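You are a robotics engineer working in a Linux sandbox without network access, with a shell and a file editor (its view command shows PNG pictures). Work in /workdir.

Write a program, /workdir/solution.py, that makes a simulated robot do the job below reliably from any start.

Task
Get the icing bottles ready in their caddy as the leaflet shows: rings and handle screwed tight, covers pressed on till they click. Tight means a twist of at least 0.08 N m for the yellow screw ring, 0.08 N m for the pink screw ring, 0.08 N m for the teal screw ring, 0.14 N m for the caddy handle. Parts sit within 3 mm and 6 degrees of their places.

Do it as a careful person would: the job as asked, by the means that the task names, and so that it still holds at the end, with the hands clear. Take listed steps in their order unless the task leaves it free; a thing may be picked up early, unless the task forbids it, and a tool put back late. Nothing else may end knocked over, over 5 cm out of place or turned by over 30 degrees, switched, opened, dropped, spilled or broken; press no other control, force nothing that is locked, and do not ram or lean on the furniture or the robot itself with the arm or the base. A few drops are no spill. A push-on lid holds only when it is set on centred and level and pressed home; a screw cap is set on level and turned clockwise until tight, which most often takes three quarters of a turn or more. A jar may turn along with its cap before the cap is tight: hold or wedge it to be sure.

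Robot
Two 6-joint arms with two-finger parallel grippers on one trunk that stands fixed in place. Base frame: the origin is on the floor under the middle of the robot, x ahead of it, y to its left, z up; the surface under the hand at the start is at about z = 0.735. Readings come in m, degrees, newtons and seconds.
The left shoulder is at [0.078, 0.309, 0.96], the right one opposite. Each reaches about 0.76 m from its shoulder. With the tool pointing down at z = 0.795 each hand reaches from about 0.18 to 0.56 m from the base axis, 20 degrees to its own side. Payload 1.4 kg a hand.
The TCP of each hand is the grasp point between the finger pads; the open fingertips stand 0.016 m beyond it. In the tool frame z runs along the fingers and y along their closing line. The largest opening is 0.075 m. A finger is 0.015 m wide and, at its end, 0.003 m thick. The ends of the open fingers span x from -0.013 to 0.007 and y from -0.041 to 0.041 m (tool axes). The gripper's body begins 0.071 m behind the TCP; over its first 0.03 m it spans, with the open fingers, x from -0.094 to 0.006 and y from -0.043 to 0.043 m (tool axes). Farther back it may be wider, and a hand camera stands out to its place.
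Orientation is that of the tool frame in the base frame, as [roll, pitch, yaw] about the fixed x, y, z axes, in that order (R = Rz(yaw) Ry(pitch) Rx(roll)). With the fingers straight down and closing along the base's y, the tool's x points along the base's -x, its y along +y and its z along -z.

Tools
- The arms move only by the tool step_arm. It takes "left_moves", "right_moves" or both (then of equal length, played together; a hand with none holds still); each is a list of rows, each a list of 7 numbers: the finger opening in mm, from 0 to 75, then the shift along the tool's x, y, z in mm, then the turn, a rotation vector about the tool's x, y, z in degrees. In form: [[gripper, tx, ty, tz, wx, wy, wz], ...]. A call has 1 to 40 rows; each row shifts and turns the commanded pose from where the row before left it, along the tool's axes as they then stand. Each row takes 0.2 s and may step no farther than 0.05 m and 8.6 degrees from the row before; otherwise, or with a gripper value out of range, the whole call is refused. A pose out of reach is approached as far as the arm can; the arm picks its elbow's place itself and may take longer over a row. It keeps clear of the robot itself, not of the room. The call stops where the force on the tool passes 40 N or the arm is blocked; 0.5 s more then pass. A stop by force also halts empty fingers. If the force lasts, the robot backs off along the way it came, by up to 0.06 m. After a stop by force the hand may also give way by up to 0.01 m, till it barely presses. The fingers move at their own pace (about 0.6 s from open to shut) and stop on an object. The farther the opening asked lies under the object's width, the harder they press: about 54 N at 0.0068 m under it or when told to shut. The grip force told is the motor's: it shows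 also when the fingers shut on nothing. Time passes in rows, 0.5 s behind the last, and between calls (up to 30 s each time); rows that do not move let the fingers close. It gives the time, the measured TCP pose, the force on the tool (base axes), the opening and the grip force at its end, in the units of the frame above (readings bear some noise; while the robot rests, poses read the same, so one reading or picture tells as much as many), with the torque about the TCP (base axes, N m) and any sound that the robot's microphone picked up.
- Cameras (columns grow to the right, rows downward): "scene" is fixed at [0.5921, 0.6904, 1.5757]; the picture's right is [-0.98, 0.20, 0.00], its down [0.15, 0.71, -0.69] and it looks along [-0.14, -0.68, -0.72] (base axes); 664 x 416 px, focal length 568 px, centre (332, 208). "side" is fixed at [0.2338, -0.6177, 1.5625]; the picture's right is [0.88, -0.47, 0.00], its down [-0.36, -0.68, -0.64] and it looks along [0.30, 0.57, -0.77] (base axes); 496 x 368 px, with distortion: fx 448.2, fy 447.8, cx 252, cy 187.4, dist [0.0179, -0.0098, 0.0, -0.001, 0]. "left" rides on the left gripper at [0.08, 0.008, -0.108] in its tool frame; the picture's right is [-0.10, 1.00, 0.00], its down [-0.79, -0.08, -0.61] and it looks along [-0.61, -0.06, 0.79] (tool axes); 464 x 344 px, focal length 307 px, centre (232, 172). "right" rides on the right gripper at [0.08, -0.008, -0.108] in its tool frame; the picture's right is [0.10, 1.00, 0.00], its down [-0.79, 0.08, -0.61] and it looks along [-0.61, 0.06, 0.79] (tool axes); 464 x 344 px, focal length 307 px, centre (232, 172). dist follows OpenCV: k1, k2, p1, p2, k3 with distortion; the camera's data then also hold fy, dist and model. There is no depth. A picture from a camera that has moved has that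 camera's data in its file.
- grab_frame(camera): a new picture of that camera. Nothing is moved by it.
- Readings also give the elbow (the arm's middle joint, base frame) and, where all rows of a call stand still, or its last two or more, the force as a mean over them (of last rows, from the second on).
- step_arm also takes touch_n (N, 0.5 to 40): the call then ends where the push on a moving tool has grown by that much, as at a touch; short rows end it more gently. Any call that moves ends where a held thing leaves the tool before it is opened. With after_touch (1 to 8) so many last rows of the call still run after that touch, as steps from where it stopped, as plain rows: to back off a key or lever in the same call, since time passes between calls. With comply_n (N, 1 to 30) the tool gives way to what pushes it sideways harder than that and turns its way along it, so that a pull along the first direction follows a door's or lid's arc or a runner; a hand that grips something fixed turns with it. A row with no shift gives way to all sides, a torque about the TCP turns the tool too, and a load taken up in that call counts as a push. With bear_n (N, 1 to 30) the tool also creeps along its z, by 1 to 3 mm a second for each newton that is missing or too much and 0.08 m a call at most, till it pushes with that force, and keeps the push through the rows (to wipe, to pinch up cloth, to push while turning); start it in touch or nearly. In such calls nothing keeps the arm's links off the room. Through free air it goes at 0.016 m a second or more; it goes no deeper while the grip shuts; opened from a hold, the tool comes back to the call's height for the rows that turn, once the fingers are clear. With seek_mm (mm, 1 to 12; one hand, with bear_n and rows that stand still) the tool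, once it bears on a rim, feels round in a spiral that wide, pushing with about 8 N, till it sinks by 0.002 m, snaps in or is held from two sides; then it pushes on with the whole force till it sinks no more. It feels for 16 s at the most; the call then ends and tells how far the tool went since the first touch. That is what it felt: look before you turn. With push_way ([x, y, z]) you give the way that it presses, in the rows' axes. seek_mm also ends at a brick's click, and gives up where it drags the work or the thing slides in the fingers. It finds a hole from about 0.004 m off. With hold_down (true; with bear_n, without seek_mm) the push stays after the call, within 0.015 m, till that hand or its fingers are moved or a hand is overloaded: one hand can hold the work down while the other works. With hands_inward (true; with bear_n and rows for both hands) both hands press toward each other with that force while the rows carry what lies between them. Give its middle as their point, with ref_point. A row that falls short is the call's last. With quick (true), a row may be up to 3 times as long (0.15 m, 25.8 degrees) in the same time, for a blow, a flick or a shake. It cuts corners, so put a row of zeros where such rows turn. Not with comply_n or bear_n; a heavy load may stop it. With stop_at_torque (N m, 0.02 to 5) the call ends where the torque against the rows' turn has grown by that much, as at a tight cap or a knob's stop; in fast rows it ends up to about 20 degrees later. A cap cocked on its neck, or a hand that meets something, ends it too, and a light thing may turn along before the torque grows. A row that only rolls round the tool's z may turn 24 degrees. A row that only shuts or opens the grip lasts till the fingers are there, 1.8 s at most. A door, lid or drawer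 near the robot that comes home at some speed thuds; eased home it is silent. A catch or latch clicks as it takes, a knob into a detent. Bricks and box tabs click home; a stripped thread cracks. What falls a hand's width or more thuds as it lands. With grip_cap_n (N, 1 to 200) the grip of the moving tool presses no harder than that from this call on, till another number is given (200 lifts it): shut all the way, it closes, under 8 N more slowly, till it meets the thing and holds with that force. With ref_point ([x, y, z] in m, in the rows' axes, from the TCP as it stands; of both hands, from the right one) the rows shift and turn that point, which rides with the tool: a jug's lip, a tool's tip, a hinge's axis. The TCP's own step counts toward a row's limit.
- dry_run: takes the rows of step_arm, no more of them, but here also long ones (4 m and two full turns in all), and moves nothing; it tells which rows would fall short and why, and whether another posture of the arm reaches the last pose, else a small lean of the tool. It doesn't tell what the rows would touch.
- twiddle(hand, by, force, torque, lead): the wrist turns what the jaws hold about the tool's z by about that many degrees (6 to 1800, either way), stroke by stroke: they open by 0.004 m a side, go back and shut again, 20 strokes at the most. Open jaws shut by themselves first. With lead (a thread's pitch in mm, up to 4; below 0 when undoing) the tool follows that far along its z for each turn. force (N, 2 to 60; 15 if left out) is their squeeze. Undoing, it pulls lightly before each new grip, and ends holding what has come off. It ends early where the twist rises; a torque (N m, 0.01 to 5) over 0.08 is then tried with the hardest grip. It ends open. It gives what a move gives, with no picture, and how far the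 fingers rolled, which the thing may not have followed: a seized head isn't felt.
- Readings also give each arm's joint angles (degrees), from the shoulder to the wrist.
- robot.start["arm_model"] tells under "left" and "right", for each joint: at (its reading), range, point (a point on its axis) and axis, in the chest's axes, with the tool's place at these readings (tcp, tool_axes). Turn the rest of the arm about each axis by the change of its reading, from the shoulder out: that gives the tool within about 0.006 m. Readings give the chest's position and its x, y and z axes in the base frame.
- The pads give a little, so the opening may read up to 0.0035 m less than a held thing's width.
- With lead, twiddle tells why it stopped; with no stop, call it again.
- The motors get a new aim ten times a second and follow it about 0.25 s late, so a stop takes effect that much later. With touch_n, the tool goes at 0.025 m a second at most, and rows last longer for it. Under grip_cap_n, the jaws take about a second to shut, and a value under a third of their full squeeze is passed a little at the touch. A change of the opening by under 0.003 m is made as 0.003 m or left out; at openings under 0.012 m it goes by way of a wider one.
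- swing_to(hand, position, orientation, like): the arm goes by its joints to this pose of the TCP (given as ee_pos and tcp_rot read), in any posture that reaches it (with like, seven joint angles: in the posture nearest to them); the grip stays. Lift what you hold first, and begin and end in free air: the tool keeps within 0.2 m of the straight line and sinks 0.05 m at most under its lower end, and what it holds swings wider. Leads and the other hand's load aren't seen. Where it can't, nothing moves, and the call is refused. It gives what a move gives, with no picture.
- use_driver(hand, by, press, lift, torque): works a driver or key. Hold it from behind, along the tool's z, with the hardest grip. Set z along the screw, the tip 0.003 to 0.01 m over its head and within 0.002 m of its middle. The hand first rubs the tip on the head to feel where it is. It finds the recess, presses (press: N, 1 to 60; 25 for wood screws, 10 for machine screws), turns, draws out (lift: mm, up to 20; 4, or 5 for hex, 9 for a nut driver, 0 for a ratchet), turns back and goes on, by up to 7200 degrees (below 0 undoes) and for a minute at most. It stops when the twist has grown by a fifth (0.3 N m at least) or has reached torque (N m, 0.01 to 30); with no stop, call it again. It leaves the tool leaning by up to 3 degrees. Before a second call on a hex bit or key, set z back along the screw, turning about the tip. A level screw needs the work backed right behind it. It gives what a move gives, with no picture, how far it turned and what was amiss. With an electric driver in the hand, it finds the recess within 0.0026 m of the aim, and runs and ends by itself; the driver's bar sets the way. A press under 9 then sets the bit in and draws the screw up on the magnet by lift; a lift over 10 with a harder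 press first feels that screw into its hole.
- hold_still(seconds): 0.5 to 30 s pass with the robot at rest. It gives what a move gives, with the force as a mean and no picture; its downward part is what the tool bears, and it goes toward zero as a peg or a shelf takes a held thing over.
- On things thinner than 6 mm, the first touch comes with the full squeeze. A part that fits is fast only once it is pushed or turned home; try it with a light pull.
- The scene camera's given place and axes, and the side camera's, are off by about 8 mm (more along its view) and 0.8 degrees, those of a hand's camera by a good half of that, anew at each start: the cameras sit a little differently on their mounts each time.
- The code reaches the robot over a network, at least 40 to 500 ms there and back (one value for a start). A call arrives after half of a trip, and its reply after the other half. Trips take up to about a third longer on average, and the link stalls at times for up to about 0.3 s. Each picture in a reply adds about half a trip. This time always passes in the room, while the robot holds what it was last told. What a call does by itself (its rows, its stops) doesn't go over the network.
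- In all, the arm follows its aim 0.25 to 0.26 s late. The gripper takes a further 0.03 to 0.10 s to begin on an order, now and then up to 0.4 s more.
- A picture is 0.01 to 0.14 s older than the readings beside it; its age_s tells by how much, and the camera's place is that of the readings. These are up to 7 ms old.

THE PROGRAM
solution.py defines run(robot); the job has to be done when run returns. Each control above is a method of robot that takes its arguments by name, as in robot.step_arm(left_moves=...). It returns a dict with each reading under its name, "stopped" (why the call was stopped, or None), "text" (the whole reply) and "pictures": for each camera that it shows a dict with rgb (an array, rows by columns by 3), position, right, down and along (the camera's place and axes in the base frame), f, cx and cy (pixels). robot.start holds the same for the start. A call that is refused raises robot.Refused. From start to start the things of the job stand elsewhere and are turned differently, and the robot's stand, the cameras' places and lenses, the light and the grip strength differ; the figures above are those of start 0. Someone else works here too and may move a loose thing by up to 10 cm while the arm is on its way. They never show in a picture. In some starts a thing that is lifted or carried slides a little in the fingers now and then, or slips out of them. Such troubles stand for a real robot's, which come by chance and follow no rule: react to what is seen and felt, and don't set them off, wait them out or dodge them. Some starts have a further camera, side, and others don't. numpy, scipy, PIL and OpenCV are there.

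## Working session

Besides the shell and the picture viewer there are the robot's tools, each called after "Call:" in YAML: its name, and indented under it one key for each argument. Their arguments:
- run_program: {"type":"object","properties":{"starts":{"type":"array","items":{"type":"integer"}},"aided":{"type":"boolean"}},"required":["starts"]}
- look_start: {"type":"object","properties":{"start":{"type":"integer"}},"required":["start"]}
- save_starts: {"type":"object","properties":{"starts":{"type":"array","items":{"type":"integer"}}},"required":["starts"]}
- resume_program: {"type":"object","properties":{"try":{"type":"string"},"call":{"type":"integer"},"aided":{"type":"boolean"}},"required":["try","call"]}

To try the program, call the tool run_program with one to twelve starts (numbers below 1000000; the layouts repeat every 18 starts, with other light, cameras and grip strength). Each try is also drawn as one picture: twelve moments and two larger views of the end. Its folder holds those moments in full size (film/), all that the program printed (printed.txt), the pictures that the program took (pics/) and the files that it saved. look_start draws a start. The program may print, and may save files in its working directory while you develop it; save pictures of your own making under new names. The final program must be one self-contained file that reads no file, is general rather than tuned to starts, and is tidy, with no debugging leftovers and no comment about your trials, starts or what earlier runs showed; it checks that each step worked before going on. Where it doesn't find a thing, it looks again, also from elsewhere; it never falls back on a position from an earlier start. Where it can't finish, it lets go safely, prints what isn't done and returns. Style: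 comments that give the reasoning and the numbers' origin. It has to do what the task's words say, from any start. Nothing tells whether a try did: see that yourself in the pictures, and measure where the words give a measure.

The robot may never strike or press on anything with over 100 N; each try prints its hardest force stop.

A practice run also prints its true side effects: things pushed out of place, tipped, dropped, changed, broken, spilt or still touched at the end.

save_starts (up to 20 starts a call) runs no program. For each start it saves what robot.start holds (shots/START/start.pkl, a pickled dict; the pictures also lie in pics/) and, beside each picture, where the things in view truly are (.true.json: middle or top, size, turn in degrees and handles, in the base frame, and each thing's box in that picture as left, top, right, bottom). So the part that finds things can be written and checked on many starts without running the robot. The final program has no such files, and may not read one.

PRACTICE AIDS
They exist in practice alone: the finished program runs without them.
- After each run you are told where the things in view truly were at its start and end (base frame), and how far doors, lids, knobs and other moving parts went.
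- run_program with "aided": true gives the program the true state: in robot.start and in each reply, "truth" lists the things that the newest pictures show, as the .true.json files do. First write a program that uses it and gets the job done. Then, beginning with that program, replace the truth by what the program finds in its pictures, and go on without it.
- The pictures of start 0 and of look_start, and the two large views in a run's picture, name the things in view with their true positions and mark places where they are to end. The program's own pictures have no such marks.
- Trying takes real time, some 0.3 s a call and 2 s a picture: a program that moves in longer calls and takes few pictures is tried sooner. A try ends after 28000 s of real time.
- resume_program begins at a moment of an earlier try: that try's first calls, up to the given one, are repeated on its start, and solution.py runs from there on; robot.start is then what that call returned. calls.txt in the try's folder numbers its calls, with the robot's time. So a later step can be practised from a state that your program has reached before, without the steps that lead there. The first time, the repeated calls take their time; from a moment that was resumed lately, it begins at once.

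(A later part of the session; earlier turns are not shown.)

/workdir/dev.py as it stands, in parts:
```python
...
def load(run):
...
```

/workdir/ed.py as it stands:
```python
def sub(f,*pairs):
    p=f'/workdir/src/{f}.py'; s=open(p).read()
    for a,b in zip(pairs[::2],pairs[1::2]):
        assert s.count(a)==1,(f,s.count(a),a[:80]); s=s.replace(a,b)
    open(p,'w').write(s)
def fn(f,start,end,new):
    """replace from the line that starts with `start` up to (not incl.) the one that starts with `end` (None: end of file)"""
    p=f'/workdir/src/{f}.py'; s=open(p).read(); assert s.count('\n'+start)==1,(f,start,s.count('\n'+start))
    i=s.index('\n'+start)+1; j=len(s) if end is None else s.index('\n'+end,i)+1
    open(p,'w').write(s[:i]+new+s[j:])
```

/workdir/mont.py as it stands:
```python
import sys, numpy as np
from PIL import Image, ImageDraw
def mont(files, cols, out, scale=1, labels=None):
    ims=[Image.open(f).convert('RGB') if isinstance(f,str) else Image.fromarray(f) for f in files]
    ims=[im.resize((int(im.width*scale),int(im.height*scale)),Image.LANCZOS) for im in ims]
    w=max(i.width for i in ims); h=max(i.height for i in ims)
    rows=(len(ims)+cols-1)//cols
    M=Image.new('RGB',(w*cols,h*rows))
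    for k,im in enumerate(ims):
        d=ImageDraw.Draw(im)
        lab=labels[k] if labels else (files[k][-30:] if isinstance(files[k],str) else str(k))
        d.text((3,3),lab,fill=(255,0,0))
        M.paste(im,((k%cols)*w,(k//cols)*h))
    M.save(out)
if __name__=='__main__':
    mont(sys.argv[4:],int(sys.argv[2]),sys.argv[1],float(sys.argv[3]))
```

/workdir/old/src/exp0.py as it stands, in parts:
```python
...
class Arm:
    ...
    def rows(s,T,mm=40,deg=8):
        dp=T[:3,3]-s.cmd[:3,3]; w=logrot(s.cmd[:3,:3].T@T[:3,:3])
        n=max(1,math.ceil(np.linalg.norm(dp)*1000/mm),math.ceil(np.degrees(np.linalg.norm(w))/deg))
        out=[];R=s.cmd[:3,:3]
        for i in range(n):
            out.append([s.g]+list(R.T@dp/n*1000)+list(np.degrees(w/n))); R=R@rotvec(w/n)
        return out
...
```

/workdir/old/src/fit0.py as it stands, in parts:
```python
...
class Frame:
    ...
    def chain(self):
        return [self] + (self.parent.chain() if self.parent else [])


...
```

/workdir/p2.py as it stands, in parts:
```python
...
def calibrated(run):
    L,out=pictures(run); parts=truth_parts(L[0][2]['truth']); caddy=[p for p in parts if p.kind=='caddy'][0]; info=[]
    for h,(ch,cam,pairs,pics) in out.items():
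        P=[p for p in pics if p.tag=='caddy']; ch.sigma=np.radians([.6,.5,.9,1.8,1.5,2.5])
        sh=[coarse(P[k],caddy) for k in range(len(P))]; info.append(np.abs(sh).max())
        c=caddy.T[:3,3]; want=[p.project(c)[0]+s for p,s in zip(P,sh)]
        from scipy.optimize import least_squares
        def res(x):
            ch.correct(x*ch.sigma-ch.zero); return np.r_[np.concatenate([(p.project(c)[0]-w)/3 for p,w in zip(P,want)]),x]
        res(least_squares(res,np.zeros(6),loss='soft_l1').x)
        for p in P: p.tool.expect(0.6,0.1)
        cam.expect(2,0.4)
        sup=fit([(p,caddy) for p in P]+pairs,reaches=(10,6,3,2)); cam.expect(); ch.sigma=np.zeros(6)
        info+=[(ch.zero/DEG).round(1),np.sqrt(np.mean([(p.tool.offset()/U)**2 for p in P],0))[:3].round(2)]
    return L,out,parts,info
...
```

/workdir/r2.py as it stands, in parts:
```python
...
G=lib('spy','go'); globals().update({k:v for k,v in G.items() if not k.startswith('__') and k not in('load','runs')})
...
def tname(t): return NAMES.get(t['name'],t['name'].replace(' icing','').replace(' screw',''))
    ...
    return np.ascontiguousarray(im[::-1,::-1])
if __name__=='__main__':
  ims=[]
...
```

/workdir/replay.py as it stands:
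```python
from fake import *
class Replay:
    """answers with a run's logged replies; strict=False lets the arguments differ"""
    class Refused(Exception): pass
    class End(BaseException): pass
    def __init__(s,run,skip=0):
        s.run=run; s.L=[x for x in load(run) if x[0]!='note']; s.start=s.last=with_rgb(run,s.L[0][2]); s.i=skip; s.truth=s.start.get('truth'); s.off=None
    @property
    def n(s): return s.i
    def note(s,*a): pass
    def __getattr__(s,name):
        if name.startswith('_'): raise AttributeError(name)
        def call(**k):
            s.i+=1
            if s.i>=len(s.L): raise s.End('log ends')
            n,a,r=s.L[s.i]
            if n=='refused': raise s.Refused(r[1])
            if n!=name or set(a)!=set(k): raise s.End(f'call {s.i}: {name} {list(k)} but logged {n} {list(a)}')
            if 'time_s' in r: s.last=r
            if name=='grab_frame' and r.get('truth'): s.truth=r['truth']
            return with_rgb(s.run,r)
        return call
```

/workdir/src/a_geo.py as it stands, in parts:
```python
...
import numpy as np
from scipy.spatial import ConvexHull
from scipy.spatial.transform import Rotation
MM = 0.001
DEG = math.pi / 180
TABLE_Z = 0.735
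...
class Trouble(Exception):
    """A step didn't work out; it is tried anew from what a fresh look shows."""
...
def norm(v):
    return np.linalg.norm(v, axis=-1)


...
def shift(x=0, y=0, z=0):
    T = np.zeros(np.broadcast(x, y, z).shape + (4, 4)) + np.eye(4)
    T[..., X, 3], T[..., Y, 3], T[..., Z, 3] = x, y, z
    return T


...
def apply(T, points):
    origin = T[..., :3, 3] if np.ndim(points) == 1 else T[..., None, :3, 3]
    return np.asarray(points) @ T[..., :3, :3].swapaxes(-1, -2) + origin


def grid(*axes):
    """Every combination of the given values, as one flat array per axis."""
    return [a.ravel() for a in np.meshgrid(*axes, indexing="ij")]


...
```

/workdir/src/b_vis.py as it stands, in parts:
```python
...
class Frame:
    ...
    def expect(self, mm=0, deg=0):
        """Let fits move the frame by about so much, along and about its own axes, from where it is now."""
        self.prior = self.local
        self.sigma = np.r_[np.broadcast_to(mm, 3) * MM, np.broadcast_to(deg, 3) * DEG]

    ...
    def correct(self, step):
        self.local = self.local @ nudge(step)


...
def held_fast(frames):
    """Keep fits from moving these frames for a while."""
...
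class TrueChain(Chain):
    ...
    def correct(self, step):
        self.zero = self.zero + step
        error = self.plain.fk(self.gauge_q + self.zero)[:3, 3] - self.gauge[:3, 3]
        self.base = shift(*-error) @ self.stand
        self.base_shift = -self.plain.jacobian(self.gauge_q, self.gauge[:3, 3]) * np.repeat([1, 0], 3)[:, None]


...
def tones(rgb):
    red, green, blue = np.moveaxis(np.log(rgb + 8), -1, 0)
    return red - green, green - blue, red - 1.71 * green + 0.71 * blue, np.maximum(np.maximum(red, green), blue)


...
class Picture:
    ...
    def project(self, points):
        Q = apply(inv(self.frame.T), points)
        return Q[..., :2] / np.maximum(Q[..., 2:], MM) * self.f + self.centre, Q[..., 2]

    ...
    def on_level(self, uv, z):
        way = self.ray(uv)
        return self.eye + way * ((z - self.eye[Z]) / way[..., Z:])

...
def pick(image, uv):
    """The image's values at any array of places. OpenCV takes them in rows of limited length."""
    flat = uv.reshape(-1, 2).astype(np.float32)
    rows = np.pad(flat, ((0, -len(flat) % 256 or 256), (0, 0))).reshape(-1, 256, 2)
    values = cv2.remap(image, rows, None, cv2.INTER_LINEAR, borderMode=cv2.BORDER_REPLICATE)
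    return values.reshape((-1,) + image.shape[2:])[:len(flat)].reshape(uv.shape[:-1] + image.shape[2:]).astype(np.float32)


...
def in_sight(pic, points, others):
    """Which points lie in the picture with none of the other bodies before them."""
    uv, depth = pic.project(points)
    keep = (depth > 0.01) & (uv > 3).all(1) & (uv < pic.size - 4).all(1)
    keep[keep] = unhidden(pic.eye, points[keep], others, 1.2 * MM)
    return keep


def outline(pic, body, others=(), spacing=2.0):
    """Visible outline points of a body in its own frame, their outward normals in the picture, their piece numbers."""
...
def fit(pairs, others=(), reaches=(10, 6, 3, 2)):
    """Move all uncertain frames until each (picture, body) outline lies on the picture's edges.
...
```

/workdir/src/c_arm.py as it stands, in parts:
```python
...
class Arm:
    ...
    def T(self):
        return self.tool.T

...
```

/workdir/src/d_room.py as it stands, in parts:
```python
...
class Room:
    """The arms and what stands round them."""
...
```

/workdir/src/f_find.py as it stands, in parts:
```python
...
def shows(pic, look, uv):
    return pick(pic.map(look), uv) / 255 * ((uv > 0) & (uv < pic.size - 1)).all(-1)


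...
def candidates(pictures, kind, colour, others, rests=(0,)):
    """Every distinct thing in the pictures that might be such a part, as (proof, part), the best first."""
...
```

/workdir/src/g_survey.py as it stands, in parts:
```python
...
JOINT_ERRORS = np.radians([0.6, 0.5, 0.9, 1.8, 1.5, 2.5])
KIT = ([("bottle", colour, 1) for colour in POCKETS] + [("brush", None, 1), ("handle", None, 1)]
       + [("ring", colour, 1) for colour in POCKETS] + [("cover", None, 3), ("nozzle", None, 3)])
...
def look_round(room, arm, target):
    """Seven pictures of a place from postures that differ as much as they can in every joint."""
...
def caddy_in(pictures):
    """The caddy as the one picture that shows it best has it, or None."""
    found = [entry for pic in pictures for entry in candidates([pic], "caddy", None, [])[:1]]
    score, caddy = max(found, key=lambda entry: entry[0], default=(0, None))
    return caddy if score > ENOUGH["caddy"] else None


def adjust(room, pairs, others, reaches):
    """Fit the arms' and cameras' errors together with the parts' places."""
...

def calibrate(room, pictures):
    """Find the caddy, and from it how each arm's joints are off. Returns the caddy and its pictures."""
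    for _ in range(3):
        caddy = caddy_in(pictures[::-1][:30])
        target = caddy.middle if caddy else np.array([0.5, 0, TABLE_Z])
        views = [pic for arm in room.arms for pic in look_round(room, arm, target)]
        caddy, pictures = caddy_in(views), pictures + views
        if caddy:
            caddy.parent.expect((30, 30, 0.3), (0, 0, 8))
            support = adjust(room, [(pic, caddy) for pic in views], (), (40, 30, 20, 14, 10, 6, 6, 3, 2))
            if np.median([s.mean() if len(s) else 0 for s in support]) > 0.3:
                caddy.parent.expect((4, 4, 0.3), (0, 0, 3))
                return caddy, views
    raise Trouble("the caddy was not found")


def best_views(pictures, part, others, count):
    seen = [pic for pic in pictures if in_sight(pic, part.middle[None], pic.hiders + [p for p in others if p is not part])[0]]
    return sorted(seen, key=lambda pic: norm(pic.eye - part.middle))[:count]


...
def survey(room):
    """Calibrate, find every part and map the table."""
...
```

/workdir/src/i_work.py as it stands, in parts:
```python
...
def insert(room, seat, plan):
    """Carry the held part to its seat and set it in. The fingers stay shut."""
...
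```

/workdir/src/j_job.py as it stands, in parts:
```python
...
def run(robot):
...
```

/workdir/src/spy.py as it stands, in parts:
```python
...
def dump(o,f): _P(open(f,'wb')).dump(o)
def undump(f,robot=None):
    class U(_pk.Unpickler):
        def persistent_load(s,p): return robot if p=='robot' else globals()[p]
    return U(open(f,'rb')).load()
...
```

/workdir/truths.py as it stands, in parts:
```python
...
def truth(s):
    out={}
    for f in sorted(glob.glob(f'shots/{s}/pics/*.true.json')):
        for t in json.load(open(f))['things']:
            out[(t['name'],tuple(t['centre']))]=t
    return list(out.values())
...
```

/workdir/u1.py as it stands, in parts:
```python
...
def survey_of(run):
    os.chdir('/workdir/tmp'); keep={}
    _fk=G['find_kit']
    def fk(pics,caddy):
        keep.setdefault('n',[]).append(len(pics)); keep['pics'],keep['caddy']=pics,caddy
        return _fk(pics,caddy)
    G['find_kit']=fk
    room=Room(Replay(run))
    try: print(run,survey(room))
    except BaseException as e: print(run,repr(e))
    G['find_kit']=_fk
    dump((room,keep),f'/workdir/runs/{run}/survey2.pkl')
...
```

View /workdir/tmp/p.png

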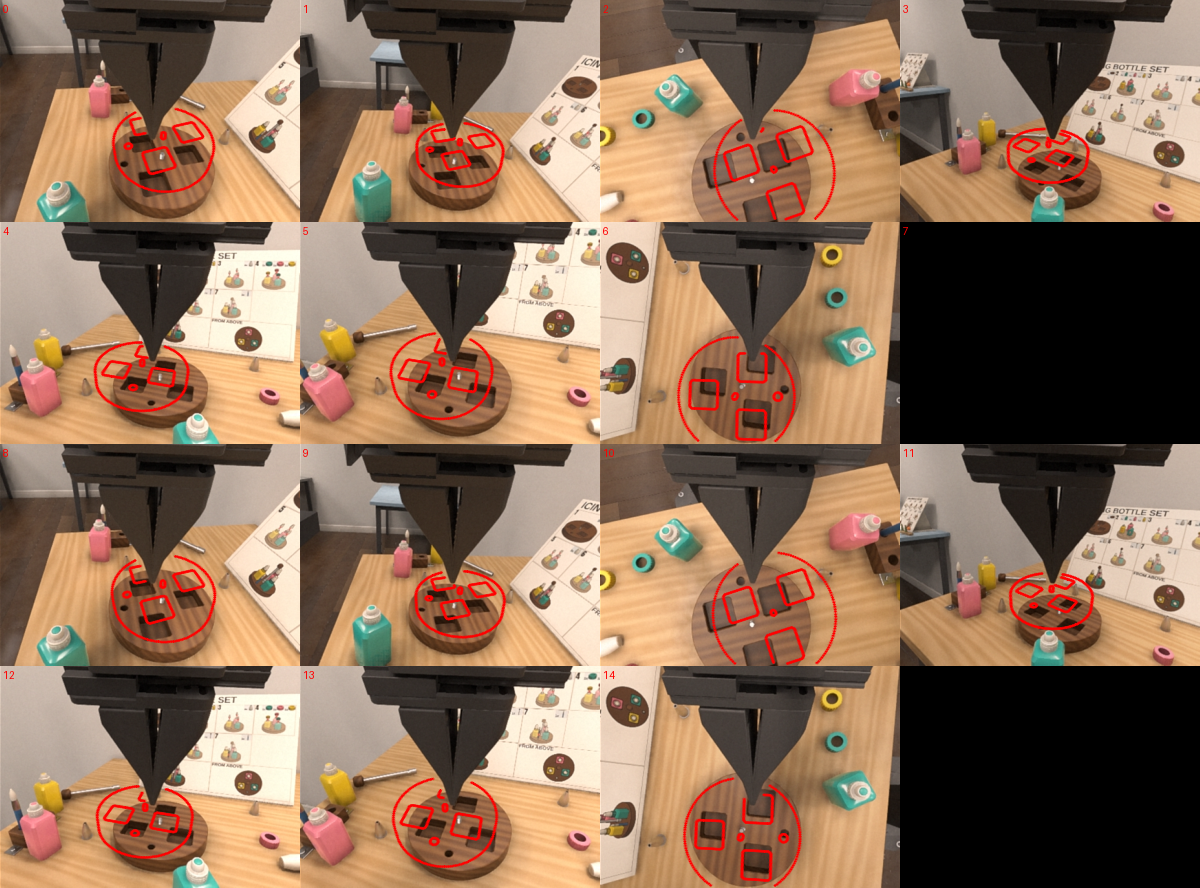

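```bash
cd /workdir && cat > tmp/e2.py <<'EOF'
import sys; sys.path.insert(0,'/workdir')
from ed import *
sub('a_geo','from scipy.spatial import ConvexHull','from scipy.optimize import least_squares\nfrom scipy.spatial import ConvexHull')
fn('g_survey','def calibrate','def best_views','''def sighting(pic, caddy):
    """The pixel at which the caddy's middle truly shows, from the shift of its outline that best encloses brown."""
    P, N, K = outline(pic, caddy)
    uv, N = pic.project(apply(caddy.T, P[K == 0]))[0], N[K == 0]
    moves = np.column_stack(grid(*[np.arange(-100, 101, 4)] * 2))
    score = sum(np.sign(inset) * shows(pic, "brown", uv - inset * N + moves[:, None]).sum(1) for inset in (-12, -5, 5, 12))
    return pic.project(caddy.middle)[0] + moves[score.argmax()]


def adjust_roughly(room, views, caddy):
    """Bring the caddy's middle to where it shows. The joints may be off by more than a fit to edges can make up."""
    spot, seen = caddy.parent.local, np.array([sighting(pic, caddy) for pic in views])

    def misses(errors):
        for arm, own in zip(room.arms, errors[2:].reshape(2, 6)):
            arm.chain.correct(own * JOINT_ERRORS - arm.chain.zero)
        caddy.parent.local = shift(*errors[:2] * 0.03) @ spot
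        # A sighting is good to about 4 pixels, or else quite wrong.
        miss = (np.array([pic.project(caddy.middle)[0] for pic in views]) - seen) / 4
        return np.r_[(miss / (1 + norm(miss)[:, None] ** 2) ** 0.25).ravel(), errors]

    misses(least_squares(misses, np.zeros(14)).x)


def calibrate(room, pictures):
    """Find the caddy, and from it how each arm's joints are off. Returns the caddy and its pictures."""
    for _ in range(3):
        caddy = caddy_in(pictures[::-1][:30])
        target = caddy.middle if caddy else np.array([0.5, 0, TABLE_Z])
        views = [pic for arm in room.arms for pic in look_round(room, arm, target)]
        caddy, pictures = caddy_in(views), pictures + views
        if caddy:
            adjust_roughly(room, views, caddy)
            adjust_roughly(room, views, caddy)
            caddy = caddy_in(views)
        if caddy:
            caddy.parent.expect((30, 30, 0.3), (0, 0, 8))
            support = adjust(room, [(pic, caddy) for pic in views], (), (20, 14, 10, 6, 6, 3, 2))
            if np.median(np.reshape([s.mean() if len(s) else 0 for s in support], (2, -1)), 1).min() > 0.27:
                caddy.parent.expect((4, 4, 0.3), (0, 0, 3))
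                return caddy, views
    raise Trouble("the caddy was not found")


''')
EOF
python3 tmp/e2.py && cat > u7.py <<'EOF'
"""calibration from the logged views, also with the joints put further off"""
from r2 import *
import time
rng=np.random.default_rng(int(sys.argv[1])); K=float(sys.argv[2])
for f in sorted(glob.glob('runs/*/precal.pkl'))[int(sys.argv[1])%2::2]:
    room,pairs=undump(f); views=[p for p,_ in pairs]; t=time.time()
    ck=glob.glob(os.path.dirname(f)+'/ck00*'); ref=[a.chain.zero for a in undump(ck[0]).arms] if ck else [np.zeros(6)]*2
    if K:
        for a,z in zip(room.arms,ref): a.chain.correct(z+K*JOINT_ERRORS*rng.normal(size=6))
    caddy=caddy_in(views)
    if not caddy: print(f,'no caddy'); continue
    e0=np.array([norm(sighting(p,caddy)-p.project(caddy.middle)[0]) for p in views]).reshape(2,7)
    adjust_roughly(room,views,caddy); adjust_roughly(room,views,caddy)
    e1=np.array([norm(sighting(p,caddy)-p.project(caddy.middle)[0]) for p in views])
    rough=[np.abs(a.chain.zero-z).max()/DEG for a,z in zip(room.arms,ref)]
    caddy=caddy_in(views); caddy.parent.expect((30,30,0.3),(0,0,8))
    sup=np.reshape([s.mean() if len(s) else 0 for s in adjust(room,[(p,caddy) for p in views],(),(20,14,10,6,6,3,2))],(2,7))
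    print(f[9:-11],'px0',np.median(e0,1).round(),'px1 med %.0f max %.0f'%(np.median(e1),e1.max()),'rough',np.round(rough,1),'sup %.2f %.2f min %.2f'%(*np.median(sup,1),sup.min()),'dz',np.round([np.abs(a.chain.zero-z).max()/DEG for a,z in zip(room.arms,ref)],1),*([a.chain.zero/DEG for a in room.arms] if not K else []),'%.0fs'%(time.time()-t),flush=True)
EOF
(timeout 570 python3 u7.py 0 0 > tmp/o0.txt 2>&1 & timeout 570 python3 u7.py 1 0 > tmp/o1.txt 2>&1; wait); cat tmp/o0.txt tmp/o1.txt
```

```text
start1 px0 [13.0  4.0] px1 med 2 max 14 rough [2.9 1.1] sup 0.57 0.54 min 0.43 dz [0.2 0.2] [ 0.3 -0.1  0.2  1.9  0.3  1.4] [-0.1  0.2 -0.2  0.5 -0.3  1.1] 14s
start13 px0 [6.0 0.0] px1 med 2 max 9 rough [3.1 3.5] sup 0.44 0.41 min 0.35 dz [0.2 0.4] [ 0.0 -0.0 -0.6 -2.3  0.3  2.8] [ 0.1 -0.5 -0.2 -0.4  0.9  3.3] 13s
start16 px0 [ 8.0 25.0] px1 med 4 max 12 rough [0.9 1.2] sup 0.52 0.55 min 0.43 dz [0.2 0.2] [ 0.3 -0.4  0.4  0.5  0.9 -2.4] [ 0.0  0.1 -1.6 -3.4 -1.3 -1.7] 12s
start2 px0 [8.0 4.0] px1 med 4 max 9 rough [1.2 1.4] sup 0.52 0.51 min 0.41 dz [0.3 0.4] [-0.3 -0.0  0.1  0.6 -0.9 -0.9] [-0.2  0.1 -0.5 -0.9 -0.1  0.1] 12s
start7 px0 [ 4.0 14.0] px1 med 2 max 9 rough [0.7 2.5] sup 0.52 0.59 min 0.39 dz [0.2 0.2] [-0.2  0.1 -0.6 -0.1 -0.7  0.1] [-0.1  0.2 -0.0  2.5 -0.4  1.1] 13s
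start100 px0 [13.0  9.0] px1 med 4 max 6 rough [3.5 4.8] sup 0.63 0.47 min 0.41 dz [0.2 0.3] [-0.9 -0.1 -0.3  0.6 -3.2  2.3] [ 0.6 -0.3  0.0  0.9  1.1 -4.3] 12s
start102 px0 [13.0  6.0] px1 med 4 max 9 rough [2.0 1.9] sup 0.47 0.50 min 0.44 dz [0.3 0.5] [-0.4 -0.3 -0.7 -1.1 -2.3  2.6] [ 0.4 -0.3  0.2  0.1  0.5 -1.9] 14s
start104 px0 [11.0  9.0] px1 med 4 max 9 rough [1.0 1.4] sup 0.44 0.64 min 0.42 dz [0.8 0.3] [ 0.4  0.2 -0.3  0.4  0.1  1.5] [-0.1  0.1 -0.0  2.3 -0.5 -0.6] 13s
start106 px0 [ 9.0 34.0] px1 med 4 max 8 rough [0.7 4.2] sup 0.49 0.52 min 0.37 dz [2.3 3.8] [ 0.3 -0.6  0.5  0.5  0.9 -2.3] [-0.1  0.2 -1.4 -3.8 -1.4 -1.6] 14s
start108 px0 [23.0  6.0] px1 med 0 max 9 rough [1.3 2.3] sup 0.52 0.52 min 0.41 dz [0.3 0.5] [-0.7  0.1  0.3  3.4 -2.2 -1.7] [ 0.3 -0.2  0.3  0.1  0.1  3.5] 14s
start110 px0 [8.0 4.0] px1 med 4 max 9 rough [1.5 1.0] sup 0.46 0.45 min 0.41 dz [0.1 0.3] [-0.3 -0.0  0.0  0.5 -0.9 -0.9] [-0.1  0.1 -0.3 -1.1 -0.0  0.2] 13s
start10 px0 [8.0 9.0] px1 med 4 max 8 rough [3.7 2.9] sup 0.53 0.67 min 0.46 dz [0.3 0.1] [-0.9 -0.1 -0.0  0.2 -3.2  2.4] [ 0.4 -0.0 -0.2  1.1  1.1 -4.6] 13s
start15 px0 [16.0  8.0] px1 med 0 max 12 rough [1.3 1.8] sup 0.46 0.48 min 0.40 dz [0.2 0.3] [ 0.2 -0.1 -1.0 -2.1 -0.6  1.2] [ 0.3 -0.1  0.1  1.5  0.5  0.6] 12s
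start17 px0 [12.0 13.0] px1 med 4 max 12 rough [3.5 0.6] sup 0.59 0.47 min 0.42 dz [0.1 0.2] [-0.0  0.1 -0.1  0.8 -0.2  3.5] [-0.6  0.1  0.0  0.8 -2.1  0.0] 14s
start4 px0 [6.0 4.0] px1 med 4 max 8 rough [1.5 1.0] sup 0.54 0.62 min 0.51 dz [0.2 0.2] [ 0.3 -0.1 -0.1 -0.2  1.2 -1.9] [-0.6 -0.1 -0.2  0.6 -2.1  1.9] 12s
start8 px0 [23.0  6.0] px1 med 4 max 8 rough [2.0 1.6] sup 0.48 0.52 min 0.42 dz [1.0 0.2] [-0.4 -0.3  0.3  3.8 -2.6  0.7] [-0.3  0.1 -0.3  0.7 -1.6  2.7] 15s
start101 px0 [9.0 4.0] px1 med 2 max 6 rough [1.9 0.5] sup 0.59 0.46 min 0.41 dz [3.7 5.0] [-0.1  0.0 -0.0  1.3 -2.4  3.7] [ 0.6  0.0 -0.5 -0.5  0.6 -5.0] 13s
start103 px0 [6.0 4.0] px1 med 0 max 6 rough [2.6 3.5] sup 0.56 0.51 min 0.46 dz [0.2 0.3] [ 0.1  0.0 -0.8 -2.1  0.3  2.8] [ 0.2 -0.1 -0.1 -0.7  1.1  3.5] 15s
start105 px0 [9.0 8.0] px1 med 4 max 8 rough [2.2 1.8] sup 0.54 0.52 min 0.39 dz [0.1 0.2] [ 0.1 -0.0 -1.1 -2.0 -0.7  1.2] [ 0.4  0.1 -0.4  1.9  0.6  0.4] 12s
start107 px0 [6.0 8.0] px1 med 4 max 8 rough [2.9 1.1] sup 0.45 0.40 min 0.34 dz [0.3 0.1] [ 0.0 -0.1  0.1  0.7 -0.2  3.5] [-0.6  0.0 -0.2  1.1 -2.0  0.0] 14s
start109 px0 [16.0  6.0] px1 med 2 max 8 rough [0.8 0.9] sup 0.51 0.64 min 0.44 dz [0.4 0.5] [ 0.3 -0.1  0.7  1.3  0.4  1.6] [-0.2  0.2 -0.2  0.7 -0.5  0.6] 15s
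start111 px0 [ 4.0 20.0] px1 med 2 max 9 rough [3.8 1.0] sup 0.57 0.61 min 0.46 dz [0.2 0.1] [ 0.5  0.1 -0.4  0.2  0.4  3.9] [ 0.5  0.4 -0.2  3.4  1.5 -0.9] 12s
```

```bash
cd /workdir && (timeout 570 python3 u7.py 0 2 > tmp/o0.txt 2>&1 & timeout 570 python3 u7.py 1 2 > tmp/o1.txt 2>&1; wait); cat tmp/o0.txt tmp/o1.txt; python3 - <<'EOF'
import json,glob
print(open(glob.glob('/workdir/shots/200/pics/000_scene.true.json')[0]).read()[:700])
EOF
```

```text
start1 px0 [11.0 23.0] px1 med 4 max 8 rough [2.6 1.9] sup 0.57 0.54 min 0.43 dz [0.2 0.2] 13s
start13 px0 [28.0 27.0] px1 med 2 max 11 rough [2.1 3.2] sup 0.44 0.41 min 0.35 dz [0.2 0.4] 13s
start16 px0 [13.0  6.0] px1 med 4 max 8 rough [1.2 0.6] sup 0.52 0.55 min 0.43 dz [0.2 0.2] 12s
start2 px0 [29.0  9.0] px1 med 4 max 6 rough [0.7 1.0] sup 0.52 0.51 min 0.41 dz [0.3 0.4] 11s
start7 px0 [ 6.0 14.0] px1 med 0 max 6 rough [0.6 2.0] sup 0.52 0.59 min 0.39 dz [0.2 0.2] 13s
start100 px0 [ 4.0 29.0] px1 med 4 max 6 rough [4.2 3.6] sup 0.63 0.47 min 0.41 dz [0.2 0.3] 12s
start102 px0 [16.0  9.0] px1 med 4 max 9 rough [2.3 1.0] sup 0.47 0.50 min 0.44 dz [0.3 0.5] 13s
start104 px0 [23.0  8.0] px1 med 5 max 12 rough [1.3 1.4] sup 0.44 0.64 min 0.42 dz [0.8 0.3] 12s
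start106 px0 [28.0 12.0] px1 med 4 max 9 rough [1.4 4.4] sup 0.49 0.52 min 0.36 dz [2.3 3.8] 13s
start108 px0 [ 6.0 40.0] px1 med 4 max 9 rough [1.1 1.5] sup 0.52 0.52 min 0.41 dz [0.3 0.5] 15s
start110 px0 [20.0 41.0] px1 med 4 max 9 rough [1.9 1.5] sup 0.46 0.45 min 0.41 dz [0.1 0.3] 12s
start10 px0 [24.0  4.0] px1 med 4 max 6 rough [3.9 3.0] sup 0.52 0.67 min 0.46 dz [0.3 0.1] 12s
start15 px0 [ 0.0 30.0] px1 med 4 max 9 rough [1.5 1.9] sup 0.46 0.48 min 0.40 dz [0.2 0.3] 13s
start17 px0 [13.0 45.0] px1 med 4 max 12 rough [2.8 1.8] sup 0.59 0.47 min 0.42 dz [0.1 0.2] 14s
start4 px0 [24.0  4.0] px1 med 2 max 9 rough [1.7 1.4] sup 0.54 0.62 min 0.51 dz [0.2 0.2] 13s
start8 px0 [ 9.0 28.0] px1 med 4 max 9 rough [2.2 1.6] sup 0.49 0.53 min 0.42 dz [1.0 0.2] 15s
start101 px0 [24.0  6.0] px1 med 2 max 6 rough [2.2 0.8] sup 0.59 0.46 min 0.41 dz [3.7 5.0] 13s
start103 px0 [ 9.0 18.0] px1 med 4 max 6 rough [1.9 3.6] sup 0.56 0.51 min 0.46 dz [0.2 0.3] 14s
start105 px0 [11.0  9.0] px1 med 4 max 8 rough [1.5 2.1] sup 0.54 0.52 min 0.39 dz [0.1 0.2] 13s
start107 px0 [14.0 16.0] px1 med 0 max 8 rough [2.2 1.5] sup 0.45 0.40 min 0.34 dz [0.3 0.1] 14s
start109 px0 [ 6.0 11.0] px1 med 4 max 9 rough [1.1 1.9] sup 0.51 0.64 min 0.44 dz [0.4 0.5] 15s
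start111 px0 [20.0 13.0] px1 med 4 max 6 rough [2.2 0.9] sup 0.56 0.61 min 0.46 dz [0.2 0.1] 11s
{"time_s": 0.0, "things": [{"name": "bottle caddy", "centre": [0.54, 0.035, 0.756], "size": [0.188, 0.191, 0.042], "yaw": -90.0, "tilt": 0, "foot_top_z": [0.735, 0.777], "box": [346, 187, 437, 254]}, {"name": "yellow icing bottle", "centre": [0.469, 0.181, 0.786], "size": [0.044, 0.044, 0.102], "yaw": -53.0, "tilt": 0, "foot_top_z": [0.735, 0.837], "box": [362, 142, 387, 186]}, {"name": "piping nozzle", "centre": [0.339, 0.022, 0.752], "size": [0.022, 0.021, 0.034], "yaw": 3.0, "tilt": 0, "foot_top_z": [0.735, 0.769], "box": [294, 197, 304, 213]}, {"name": "pink icing bottle", "centre": [0.357, 0.186, 0.786], "size": [0.044, 0.044, 0.102], "yaw": -158.0, "tilt": 0, "foot_top_z": [0.735, 0.83
```

```bash
cd /workdir && cat > u8.py <<'EOF'
"""replay to find_kit; per candidate and view: the evidence"""
from r2 import *
class Stop(BaseException): pass
def truth(run):
    s=int(run.split('start')[1])%18; out={}
    for d in glob.glob('/workdir/shots/*'):
        if int(os.path.basename(d))%18==s:
            for f in glob.glob(d+'/pics/*.true.json'):
                for t in json.load(open(f))['things']: out[tname(t),tuple(np.round(t['centre'],2))]=t
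    return list(out.values())
def evidence(pic,part,support,others):
    P,N,_=outline(pic,part,others)
    if len(P)<16: return None
    uv,depth=pic.project(apply(part.T,P)); beyond=uv+N*np.maximum(4,4*MM*pic.f/depth)[:,None]
    bare=in_sight(pic,pic.on_level(beyond,TABLE_Z),[part]+list(others)+pic.hiders)
    ground=shows(pic,'table',beyond)+(part.kind=='brush')*shows(pic,'brown',beyond)
    raw=pick(pic.rgb,beyond); t=tones(raw*pic.gain)
    return dict(d=norm(pic.eye-part.middle),sup=support.mean(),marks=[shows(pic,l,pic.project(apply(part.T,pts))[0]).mean() for l,pts in part.marks],ground=ground[bare],raw=raw[bare],tones=np.array(t).T[bare],n=len(P))
def pre(run):
    os.chdir('/workdir/tmp'); keep={}
    if not os.path.exists(f'/workdir/runs/{run}/cal.pkl'):
        def fk(pics,caddy): keep.update(pics=pics,caddy=caddy); raise Stop
        G['find_kit']=fk; room=Room(Replay(run))
        try: survey(room)
        except Stop: dump((room,keep),f'/workdir/runs/{run}/cal.pkl')
        except BaseException as e: print(run,repr(e)); return
    room,keep=undump(f'/workdir/runs/{run}/cal.pkl'); pics=keep['pics']; parts=[keep['caddy']]; tr=truth(run); rows=[]
    with held_fast(p.frame.parent for p in pics):
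        for kind,colour,count in KIT:
            new=[]
            for score,part in candidates(pics,kind,colour,parts)[:count+5]:
                d=min([norm((part.middle-t['centre'])[:2]) for t in tr if tname(t)==part.name] or [9])
                views=[pic for pic in pics if in_sight(pic,apply(part.T,part.marks[0][1]),pic.hiders).mean()>0.5]
                pairs=[(pic,part) for pic in sorted(views,key=lambda pic:norm(pic.eye-part.middle))[:10]]
                ev=[evidence(pic,part,s,parts) for (pic,_),s in zip(pairs,fit(pairs,parts,(3,)))]
                rows.append(dict(run=run,kind=kind,name=part.name,score=score,err=d,at=part.middle,far=norm(part.middle-parts[0].middle),ev=ev))
                if d<0.012: new.append(part)
            parts+=new
    pickle.dump(rows,open(f'/workdir/runs/{run}/ev.pkl','wb')); print(run,len(parts),flush=True)
if __name__=='__main__':
  for f in sorted(glob.glob('/workdir/runs/*/precal.pkl'))[int(sys.argv[1])::2]: pre(f.split('/')[-2])
EOF
(python3 u8.py 0 > tmp/o0.txt 2>&1 & python3 u8.py 1 > tmp/o1.txt 2>&1; wait); cat tmp/o0.txt tmp/o1.txt | tr '\n' ' '
```

```text
018_start1 15 018_start13 15 018_start16 15 018_start2 15 018_start7 15 019_start100 15 019_start102 15 019_start104 15 019_start106 15 019_start108 15 019_start110 15 018_start10 15 018_start15 15 018_start17 15 018_start4 15 018_start8 15 019_start101 15 019_start103 15 019_start105 15 019_start107 15 019_start109 15 019_start111 15 
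```

```bash
cd /workdir && cat > u9.py <<'EOF'
from dev import *
rows=[r for f in glob.glob('runs/*/ev.pkl') for r in pickle.load(open(f,'rb'))]
def pr(e,glare=False):
    if e is None: return 0
    g=e['ground']
    if glare:
        a,b,w,br=e['tones'].T
        washed=(e['raw'].max(1)>248)&(a>-0.05)&(a<0.25)&(b>0.07)&(b<0.5) | (br>5.1)&(a>0.05)&(a<0.25)&(b>0.12)&(b<0.5)&(w<0.03)
        g=np.maximum(g,washed)
    return (e['sup']*np.mean(e['marks']))**.5*(g.sum()+1)/(len(g)+2)
def agg(r,n,k,glare): 
    p=sorted(pr(e,glare) for e in r['ev'][:n]); return np.mean(p[-k:] or 0)-max(0,r['far']-0.42)
for kind in('nozzle','cover','ring','bottle','brush','handle'):
    R=[r for r in rows if r['kind']==kind]; T=[r for r in R if r['err']<0.012]; F=[r for r in R if r['err']>=0.012]
    print(kind,len(T),len(F),'views',np.percentile([len(r['ev']) for r in T],[0,10,50]))
    for n,k in((4,2),(6,2),(8,3),(10,3),(8,4)):
        s=''
        for glare in(0,1):
            t=np.sort([agg(r,n,k,glare) for r in T]); f=np.sort([agg(r,n,k,glare) for r in F])[::-1]
            s+='   true %s false %s'%(t[:4].round(2),f[:4].round(2))
        print(' ',n,k,s)
EOF
python3 u9.py
```

```text
nozzle 66 110 views [ 4.  7. 10.]
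  4 2    true [0.26 0.35 0.37 0.39] false [0.36 0.31 0.3  0.3 ]   true [0.37 0.38 0.39 0.41] false [0.39 0.33 0.33 0.32]
  6 2    true [0.35 0.39 0.4  0.42] false [0.38 0.32 0.32 0.31]   true [0.38 0.39 0.42 0.43] false [0.41 0.34 0.34 0.33]
  8 3    true [0.32 0.37 0.37 0.37] false [0.37 0.34 0.31 0.3 ]   true [0.34 0.37 0.38 0.38] false [0.39 0.35 0.33 0.32]
  10 3    true [0.32 0.37 0.37 0.38] false [0.37 0.34 0.34 0.31]   true [0.34 0.37 0.38 0.39] false [0.39 0.35 0.34 0.33]
  8 4    true [0.29 0.3  0.31 0.34] false [0.36 0.33 0.3  0.3 ]   true [0.3  0.31 0.31 0.35] false [0.38 0.34 0.31 0.31]
cover 66 110 views [ 4.  6. 10.]
  4 2    true [0.44 0.45 0.48 0.48] false [0.46 0.42 0.4  0.39]   true [0.44 0.47 0.48 0.51] false [0.46 0.42 0.4  0.39]
  6 2    true [0.46 0.49 0.51 0.53] false [0.46 0.42 0.4  0.39]   true [0.47 0.5  0.51 0.53] false [0.46 0.42 0.4  0.39]
  8 3    true [0.46 0.47 0.47 0.47] false [0.45 0.37 0.36 0.34]   true [0.46 0.47 0.47 0.49] false [0.45 0.37 0.37 0.36]
  10 3    true [0.46 0.47 0.47 0.49] false [0.45 0.37 0.36 0.34]   true [0.46 0.47 0.49 0.49] false [0.45 0.37 0.37 0.36]
  8 4    true [0.38 0.4  0.4  0.44] false [0.36 0.34 0.32 0.32]   true [0.4  0.4  0.42 0.44] false [0.36 0.35 0.35 0.32]
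ring 66 308 views [ 4.   6.5 10. ]
  4 2    true [0.41 0.49 0.5  0.53] false [0.34 0.31 0.3  0.3 ]   true [0.42 0.49 0.52 0.53] false [0.37 0.32 0.31 0.31]
  6 2    true [0.47 0.5  0.55 0.58] false [0.34 0.32 0.31 0.31]   true [0.47 0.52 0.56 0.59] false [0.37 0.34 0.32 0.32]
  8 3    true [0.46 0.5  0.51 0.53] false [0.31 0.3  0.3  0.29]   true [0.48 0.52 0.52 0.54] false [0.33 0.32 0.32 0.3 ]
  10 3    true [0.46 0.5  0.51 0.54] false [0.31 0.3  0.3  0.29]   true [0.49 0.52 0.52 0.54] false [0.33 0.32 0.32 0.3 ]
  8 4    true [0.44 0.44 0.49 0.49] false [0.29 0.28 0.26 0.25]   true [0.45 0.45 0.5  0.5 ] false [0.32 0.29 0.28 0.28]
bottle 66 70 views [ 3.   6.5 10. ]
  4 2    true [0.23 0.28 0.29 0.3 ] false [0.11 0.09 0.09 0.09]   true [0.23 0.28 0.29 0.33] false [0.15 0.12 0.1  0.1 ]
  6 2    true [0.23 0.29 0.31 0.33] false [0.11 0.09 0.09 0.09]   true [0.23 0.29 0.31 0.34] false [0.15 0.12 0.1  0.1 ]
  8 3    true [0.16 0.26 0.29 0.3 ] false [0.1  0.1  0.09 0.09]   true [0.18 0.26 0.29 0.3 ] false [0.15 0.1  0.1  0.1 ]
  10 3    true [0.16 0.26 0.29 0.3 ] false [0.11 0.1  0.1  0.1 ]   true [0.18 0.26 0.29 0.3 ] false [0.15 0.12 0.1  0.1 ]
  8 4    true [0.13 0.23 0.27 0.28] false [0.09 0.09 0.08 0.07]   true [0.13 0.23 0.27 0.28] false [0.15 0.1  0.09 0.08]
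brush 22 61 views [4.  6.  7.5]
  4 2    true [0.26 0.29 0.29 0.31] false [0.13 0.06 0.06 0.05]   true [0.27 0.29 0.29 0.35] false [0.13 0.09 0.06 0.06]
  6 2    true [0.29 0.29 0.3  0.31] false [0.13 0.1  0.09 0.07]   true [0.29 0.29 0.3  0.35] false [0.13 0.1  0.1  0.09]
  8 3    true [0.23 0.24 0.25 0.26] false [0.08 0.07 0.06 0.06]   true [0.24 0.25 0.26 0.26] false [0.1  0.1  0.08 0.08]
  10 3    true [0.24 0.24 0.25 0.26] false [0.08 0.07 0.06 0.06]   true [0.24 0.25 0.26 0.27] false [0.1  0.1  0.08 0.08]
  8 4    true [0.18 0.21 0.22 0.23] false [0.06 0.06 0.05 0.05]   true [0.21 0.22 0.22 0.24] false [0.09 0.09 0.08 0.06]
handle 22 110 views [ 5.   6.1 10. ]
  4 2    true [0.29 0.3  0.32 0.33] false [0.3  0.3  0.27 0.27]   true [0.3  0.31 0.32 0.33] false [0.3  0.3  0.27 0.27]
  6 2    true [0.3  0.31 0.32 0.33] false [0.3 0.3 0.3 0.3]   true [0.31 0.31 0.32 0.33] false [0.3 0.3 0.3 0.3]
  8 3    true [0.3  0.3  0.31 0.31] false [0.31 0.29 0.27 0.27]   true [0.3  0.3  0.31 0.32] false [0.31 0.3  0.28 0.27]
  10 3    true [0.3  0.3  0.31 0.31] false [0.31 0.29 0.28 0.27]   true [0.3  0.3  0.31 0.32] false [0.31 0.3  0.28 0.28]
  8 4    true [0.27 0.29 0.29 0.3 ] false [0.3  0.28 0.26 0.24]   true [0.28 0.29 0.29 0.31] false [0.3  0.29 0.26 0.25]
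```

```bash
cd /workdir && cat >> u9.py <<'EOF'
print()
for kind in('nozzle','cover','handle','ring'):
    R=[r for r in rows if r['kind']==kind]; T=[r for r in R if r['err']<0.012]; F=[r for r in R if r['err']>=0.012]
    for tag,L in(('T',sorted(T,key=lambda r:agg(r,6,2,1))[:4]),('F',sorted(F,key=lambda r:-agg(r,6,2,1))[:6])):
        for r in L:
            print(kind,tag,r['run'][9:],(r['at'][:2]*1000).round(),'err %.0f'%(r['err']*1000),'%.2f'%agg(r,6,2,1),' '.join('-' if e is None else '%.0f/%s/%.0f'%(e['sup']*100,'/'.join('%.0f'%(m*9) for m in e['marks']),9*(e['ground'].sum()+1)/(len(e['ground'])+2)) for e in r['ev'][:6]))
EOF
python3 u9.py | tail -40
```

```text
nozzle T 104 [440. 339.] err 1 0.38 31/6/7/7 14/5/9/9 19/4/0/9 16/2/0/9 27/0/4/8 31/0/3/7
nozzle T 13 [636. 194.] err 1 0.39 21/6/9/9 20/5/8/9 21/5/7/9 27/4/3/8 30/5/5/9 17/5/8/9
nozzle T 104 [698. 167.] err 1 0.42 20/3/1/9 23/5/0/9 22/3/4/8 28/5/9/9 24/5/7/9 12/4/6/9
nozzle T 16 [ 671. -160.] err 1 0.43 16/2/0/9 23/4/9/9 20/4/8/9 31/4/7/9 37/3/7/9 37/1/0/9
nozzle F 4 [461. 244.] err 264 0.41 24/9/0/7 25/9/9/7 33/9/4/7 26/8/0/7 25/6/9/7 30/9/0/8
nozzle F 104 [361. 393.] err 95 0.34 15/8/0/6 29/9/0/7 7/8/0/6 23/9/0/8 18/7/4/7 28/8/0/9
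nozzle F 2 [411. 295.] err 247 0.34 20/9/9/5 20/7/0/7 29/8/0/7 - 26/9/0/8 24/9/0/8
nozzle F 101 [360. 298.] err 436 0.33 23/9/4/5 28/9/0/7 22/8/4/5 28/9/0/7 26/7/0/8 10/5/0/6
nozzle F 17 [311. 196.] err 487 0.32 23/9/6/7 18/8/0/7 16/6/0/7 27/7/0/7 10/6/0/8 30/8/0/8
nozzle F 108 [359. 298.] err 289 0.32 17/8/3/5 24/8/0/8 25/9/0/6 27/8/2/6 21/7/0/8 17/7/0/6
cover T 107 [ 462. -209.] err 1 0.47 15/9/9 24/9/8 23/7/9 28/8/8 26/8/9 17/8/9
cover T 2 [ 343. -122.] err 1 0.50 25/9/8 19/8/9 32/6/9 19/8/9 44/8/7 33/8/9
cover T 101 [ 541. -182.] err 1 0.51 5/8/8 44/9/9 10/8/9 13/9/9 7/7/9 26/6/8
cover T 13 [461. -50.] err 2 0.53 10/7/9 36/9/9 19/8/9 26/8/9 17/7/9 11/6/9
cover F 101 [367. 296.] err 409 0.46 29/6/8 49/6/8 40/5/8 12/0/7 4/3/9 2/2/7
cover F 1 [316. 294.] err 360 0.42 51/6/8 21/6/8 13/6/8 16/1/7 2/2/8 4/2/7
cover F 111 [318. 295.] err 473 0.40 44/5/7 12/5/8 41/4/8 8/1/7 1/2/6 -
cover F 10 [366. 296.] err 418 0.39 26/6/8 36/6/8 15/4/8 9/1/7 1/3/6 -
cover F 108 [354. 295.] err 405 0.39 35/6/8 18/6/9 15/6/9 3/1/8 8/3/7 16/3/9
cover F 15 [ 384. -533.] err 181 0.38 1/6/0 16/8/5 21/9/6 30/9/6 12/9/7 15/9/7
handle T 111 [610. 205.] err 6 0.31 17/8/6/8 18/6/5/6 17/7/7/7 10/6/2/5 19/8/6/6 14/8/7/5
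handle T 105 [299. -14.] err 3 0.31 14/7/9/7 20/8/9/6 18/7/7/6 20/5/5/6 21/9/7/6
handle T 110 [627. 325.] err 2 0.32 19/6/8/7 19/6/9/6 16/5/9/7 22/7/7/7 16/5/9/6 31/5/2/7
handle T 102 [383. 295.] err 2 0.33 31/7/9/6 18/7/9/6 38/8/2/5 41/8/3/5 22/7/4/5 32/6/6/4
handle F 100 [336.  59.] err 37 0.30 2/0/2/7 19/3/7/7 23/1/7/8 20/0/5/8 24/0/7/8 25/0/8/9
handle F 110 [302. 116.] err 384 0.30 11/0/0/6 5/0/0/4 6/0/6/4 42/5/8/4 24/3/7/8 6/2/0/6
handle F 15 [316.   0.] err 21 0.30 10/0/5/7 14/1/7/7 22/2/8/8 11/3/5/6 17/7/7/7 12/3/5/6
handle F 108 [350.  59.] err 102 0.30 14/7/0/8 16/7/6/8 5/7/0/9 14/7/4/9 12/7/0/9 15/7/0/8
handle F 1 [202. 178.] err 211 0.30 8/0/0/4 5/4/0/5 35/2/9/8 23/1/8/5 10/4/2/4 4/2/0/5
handle F 7 [407.  59.] err 78 0.30 7/6/0/9 7/6/0/7 14/9/2/8 15/8/4/8 17/7/6/8 8/8/2/8
ring T 8 [ 602. -123.] err 3 0.47 18/2/8 34/6/9 10/7/9 18/8/9 25/9/9 19/3/8
ring T 101 [ 446. -222.] err 2 0.52 37/9/8 15/7/7 26/8/8 8/2/7 16/7/7 9/5/7
ring T 13 [ 529. -149.] err 3 0.56 8/2/6 48/8/9 39/4/9 33/6/8 29/7/8 9/6/8
ring T 2 [ 380. -242.] err 1 0.59 37/7/8 26/9/7 31/9/8 24/9/9 46/8/9 47/7/8
ring F 15 [ 537. -581.] err 187 0.37 22/8/4 15/9/5 37/9/8 26/8/6 20/8/6
ring F 17 [ 493. -579.] err 139 0.34 9/9/3 32/8/7 28/7/6 36/7/7 38/7/7
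ring F 105 [ 545. -585.] err 189 0.32 18/9/3 25/9/4 26/8/7 36/8/7 38/8/7
ring F 107 [ 496. -587.] err 148 0.32 4/8/4 20/8/7 30/6/9 25/7/7 28/8/7
ring F 100 [ 537. -481.] err 471 0.29 14/9/2 14/9/4 16/9/4 20/8/6 36/9/6
ring F 1 [ 486. -480.] err 310 0.28 13/7/2 13/9/4 22/9/4 37/8/6
```

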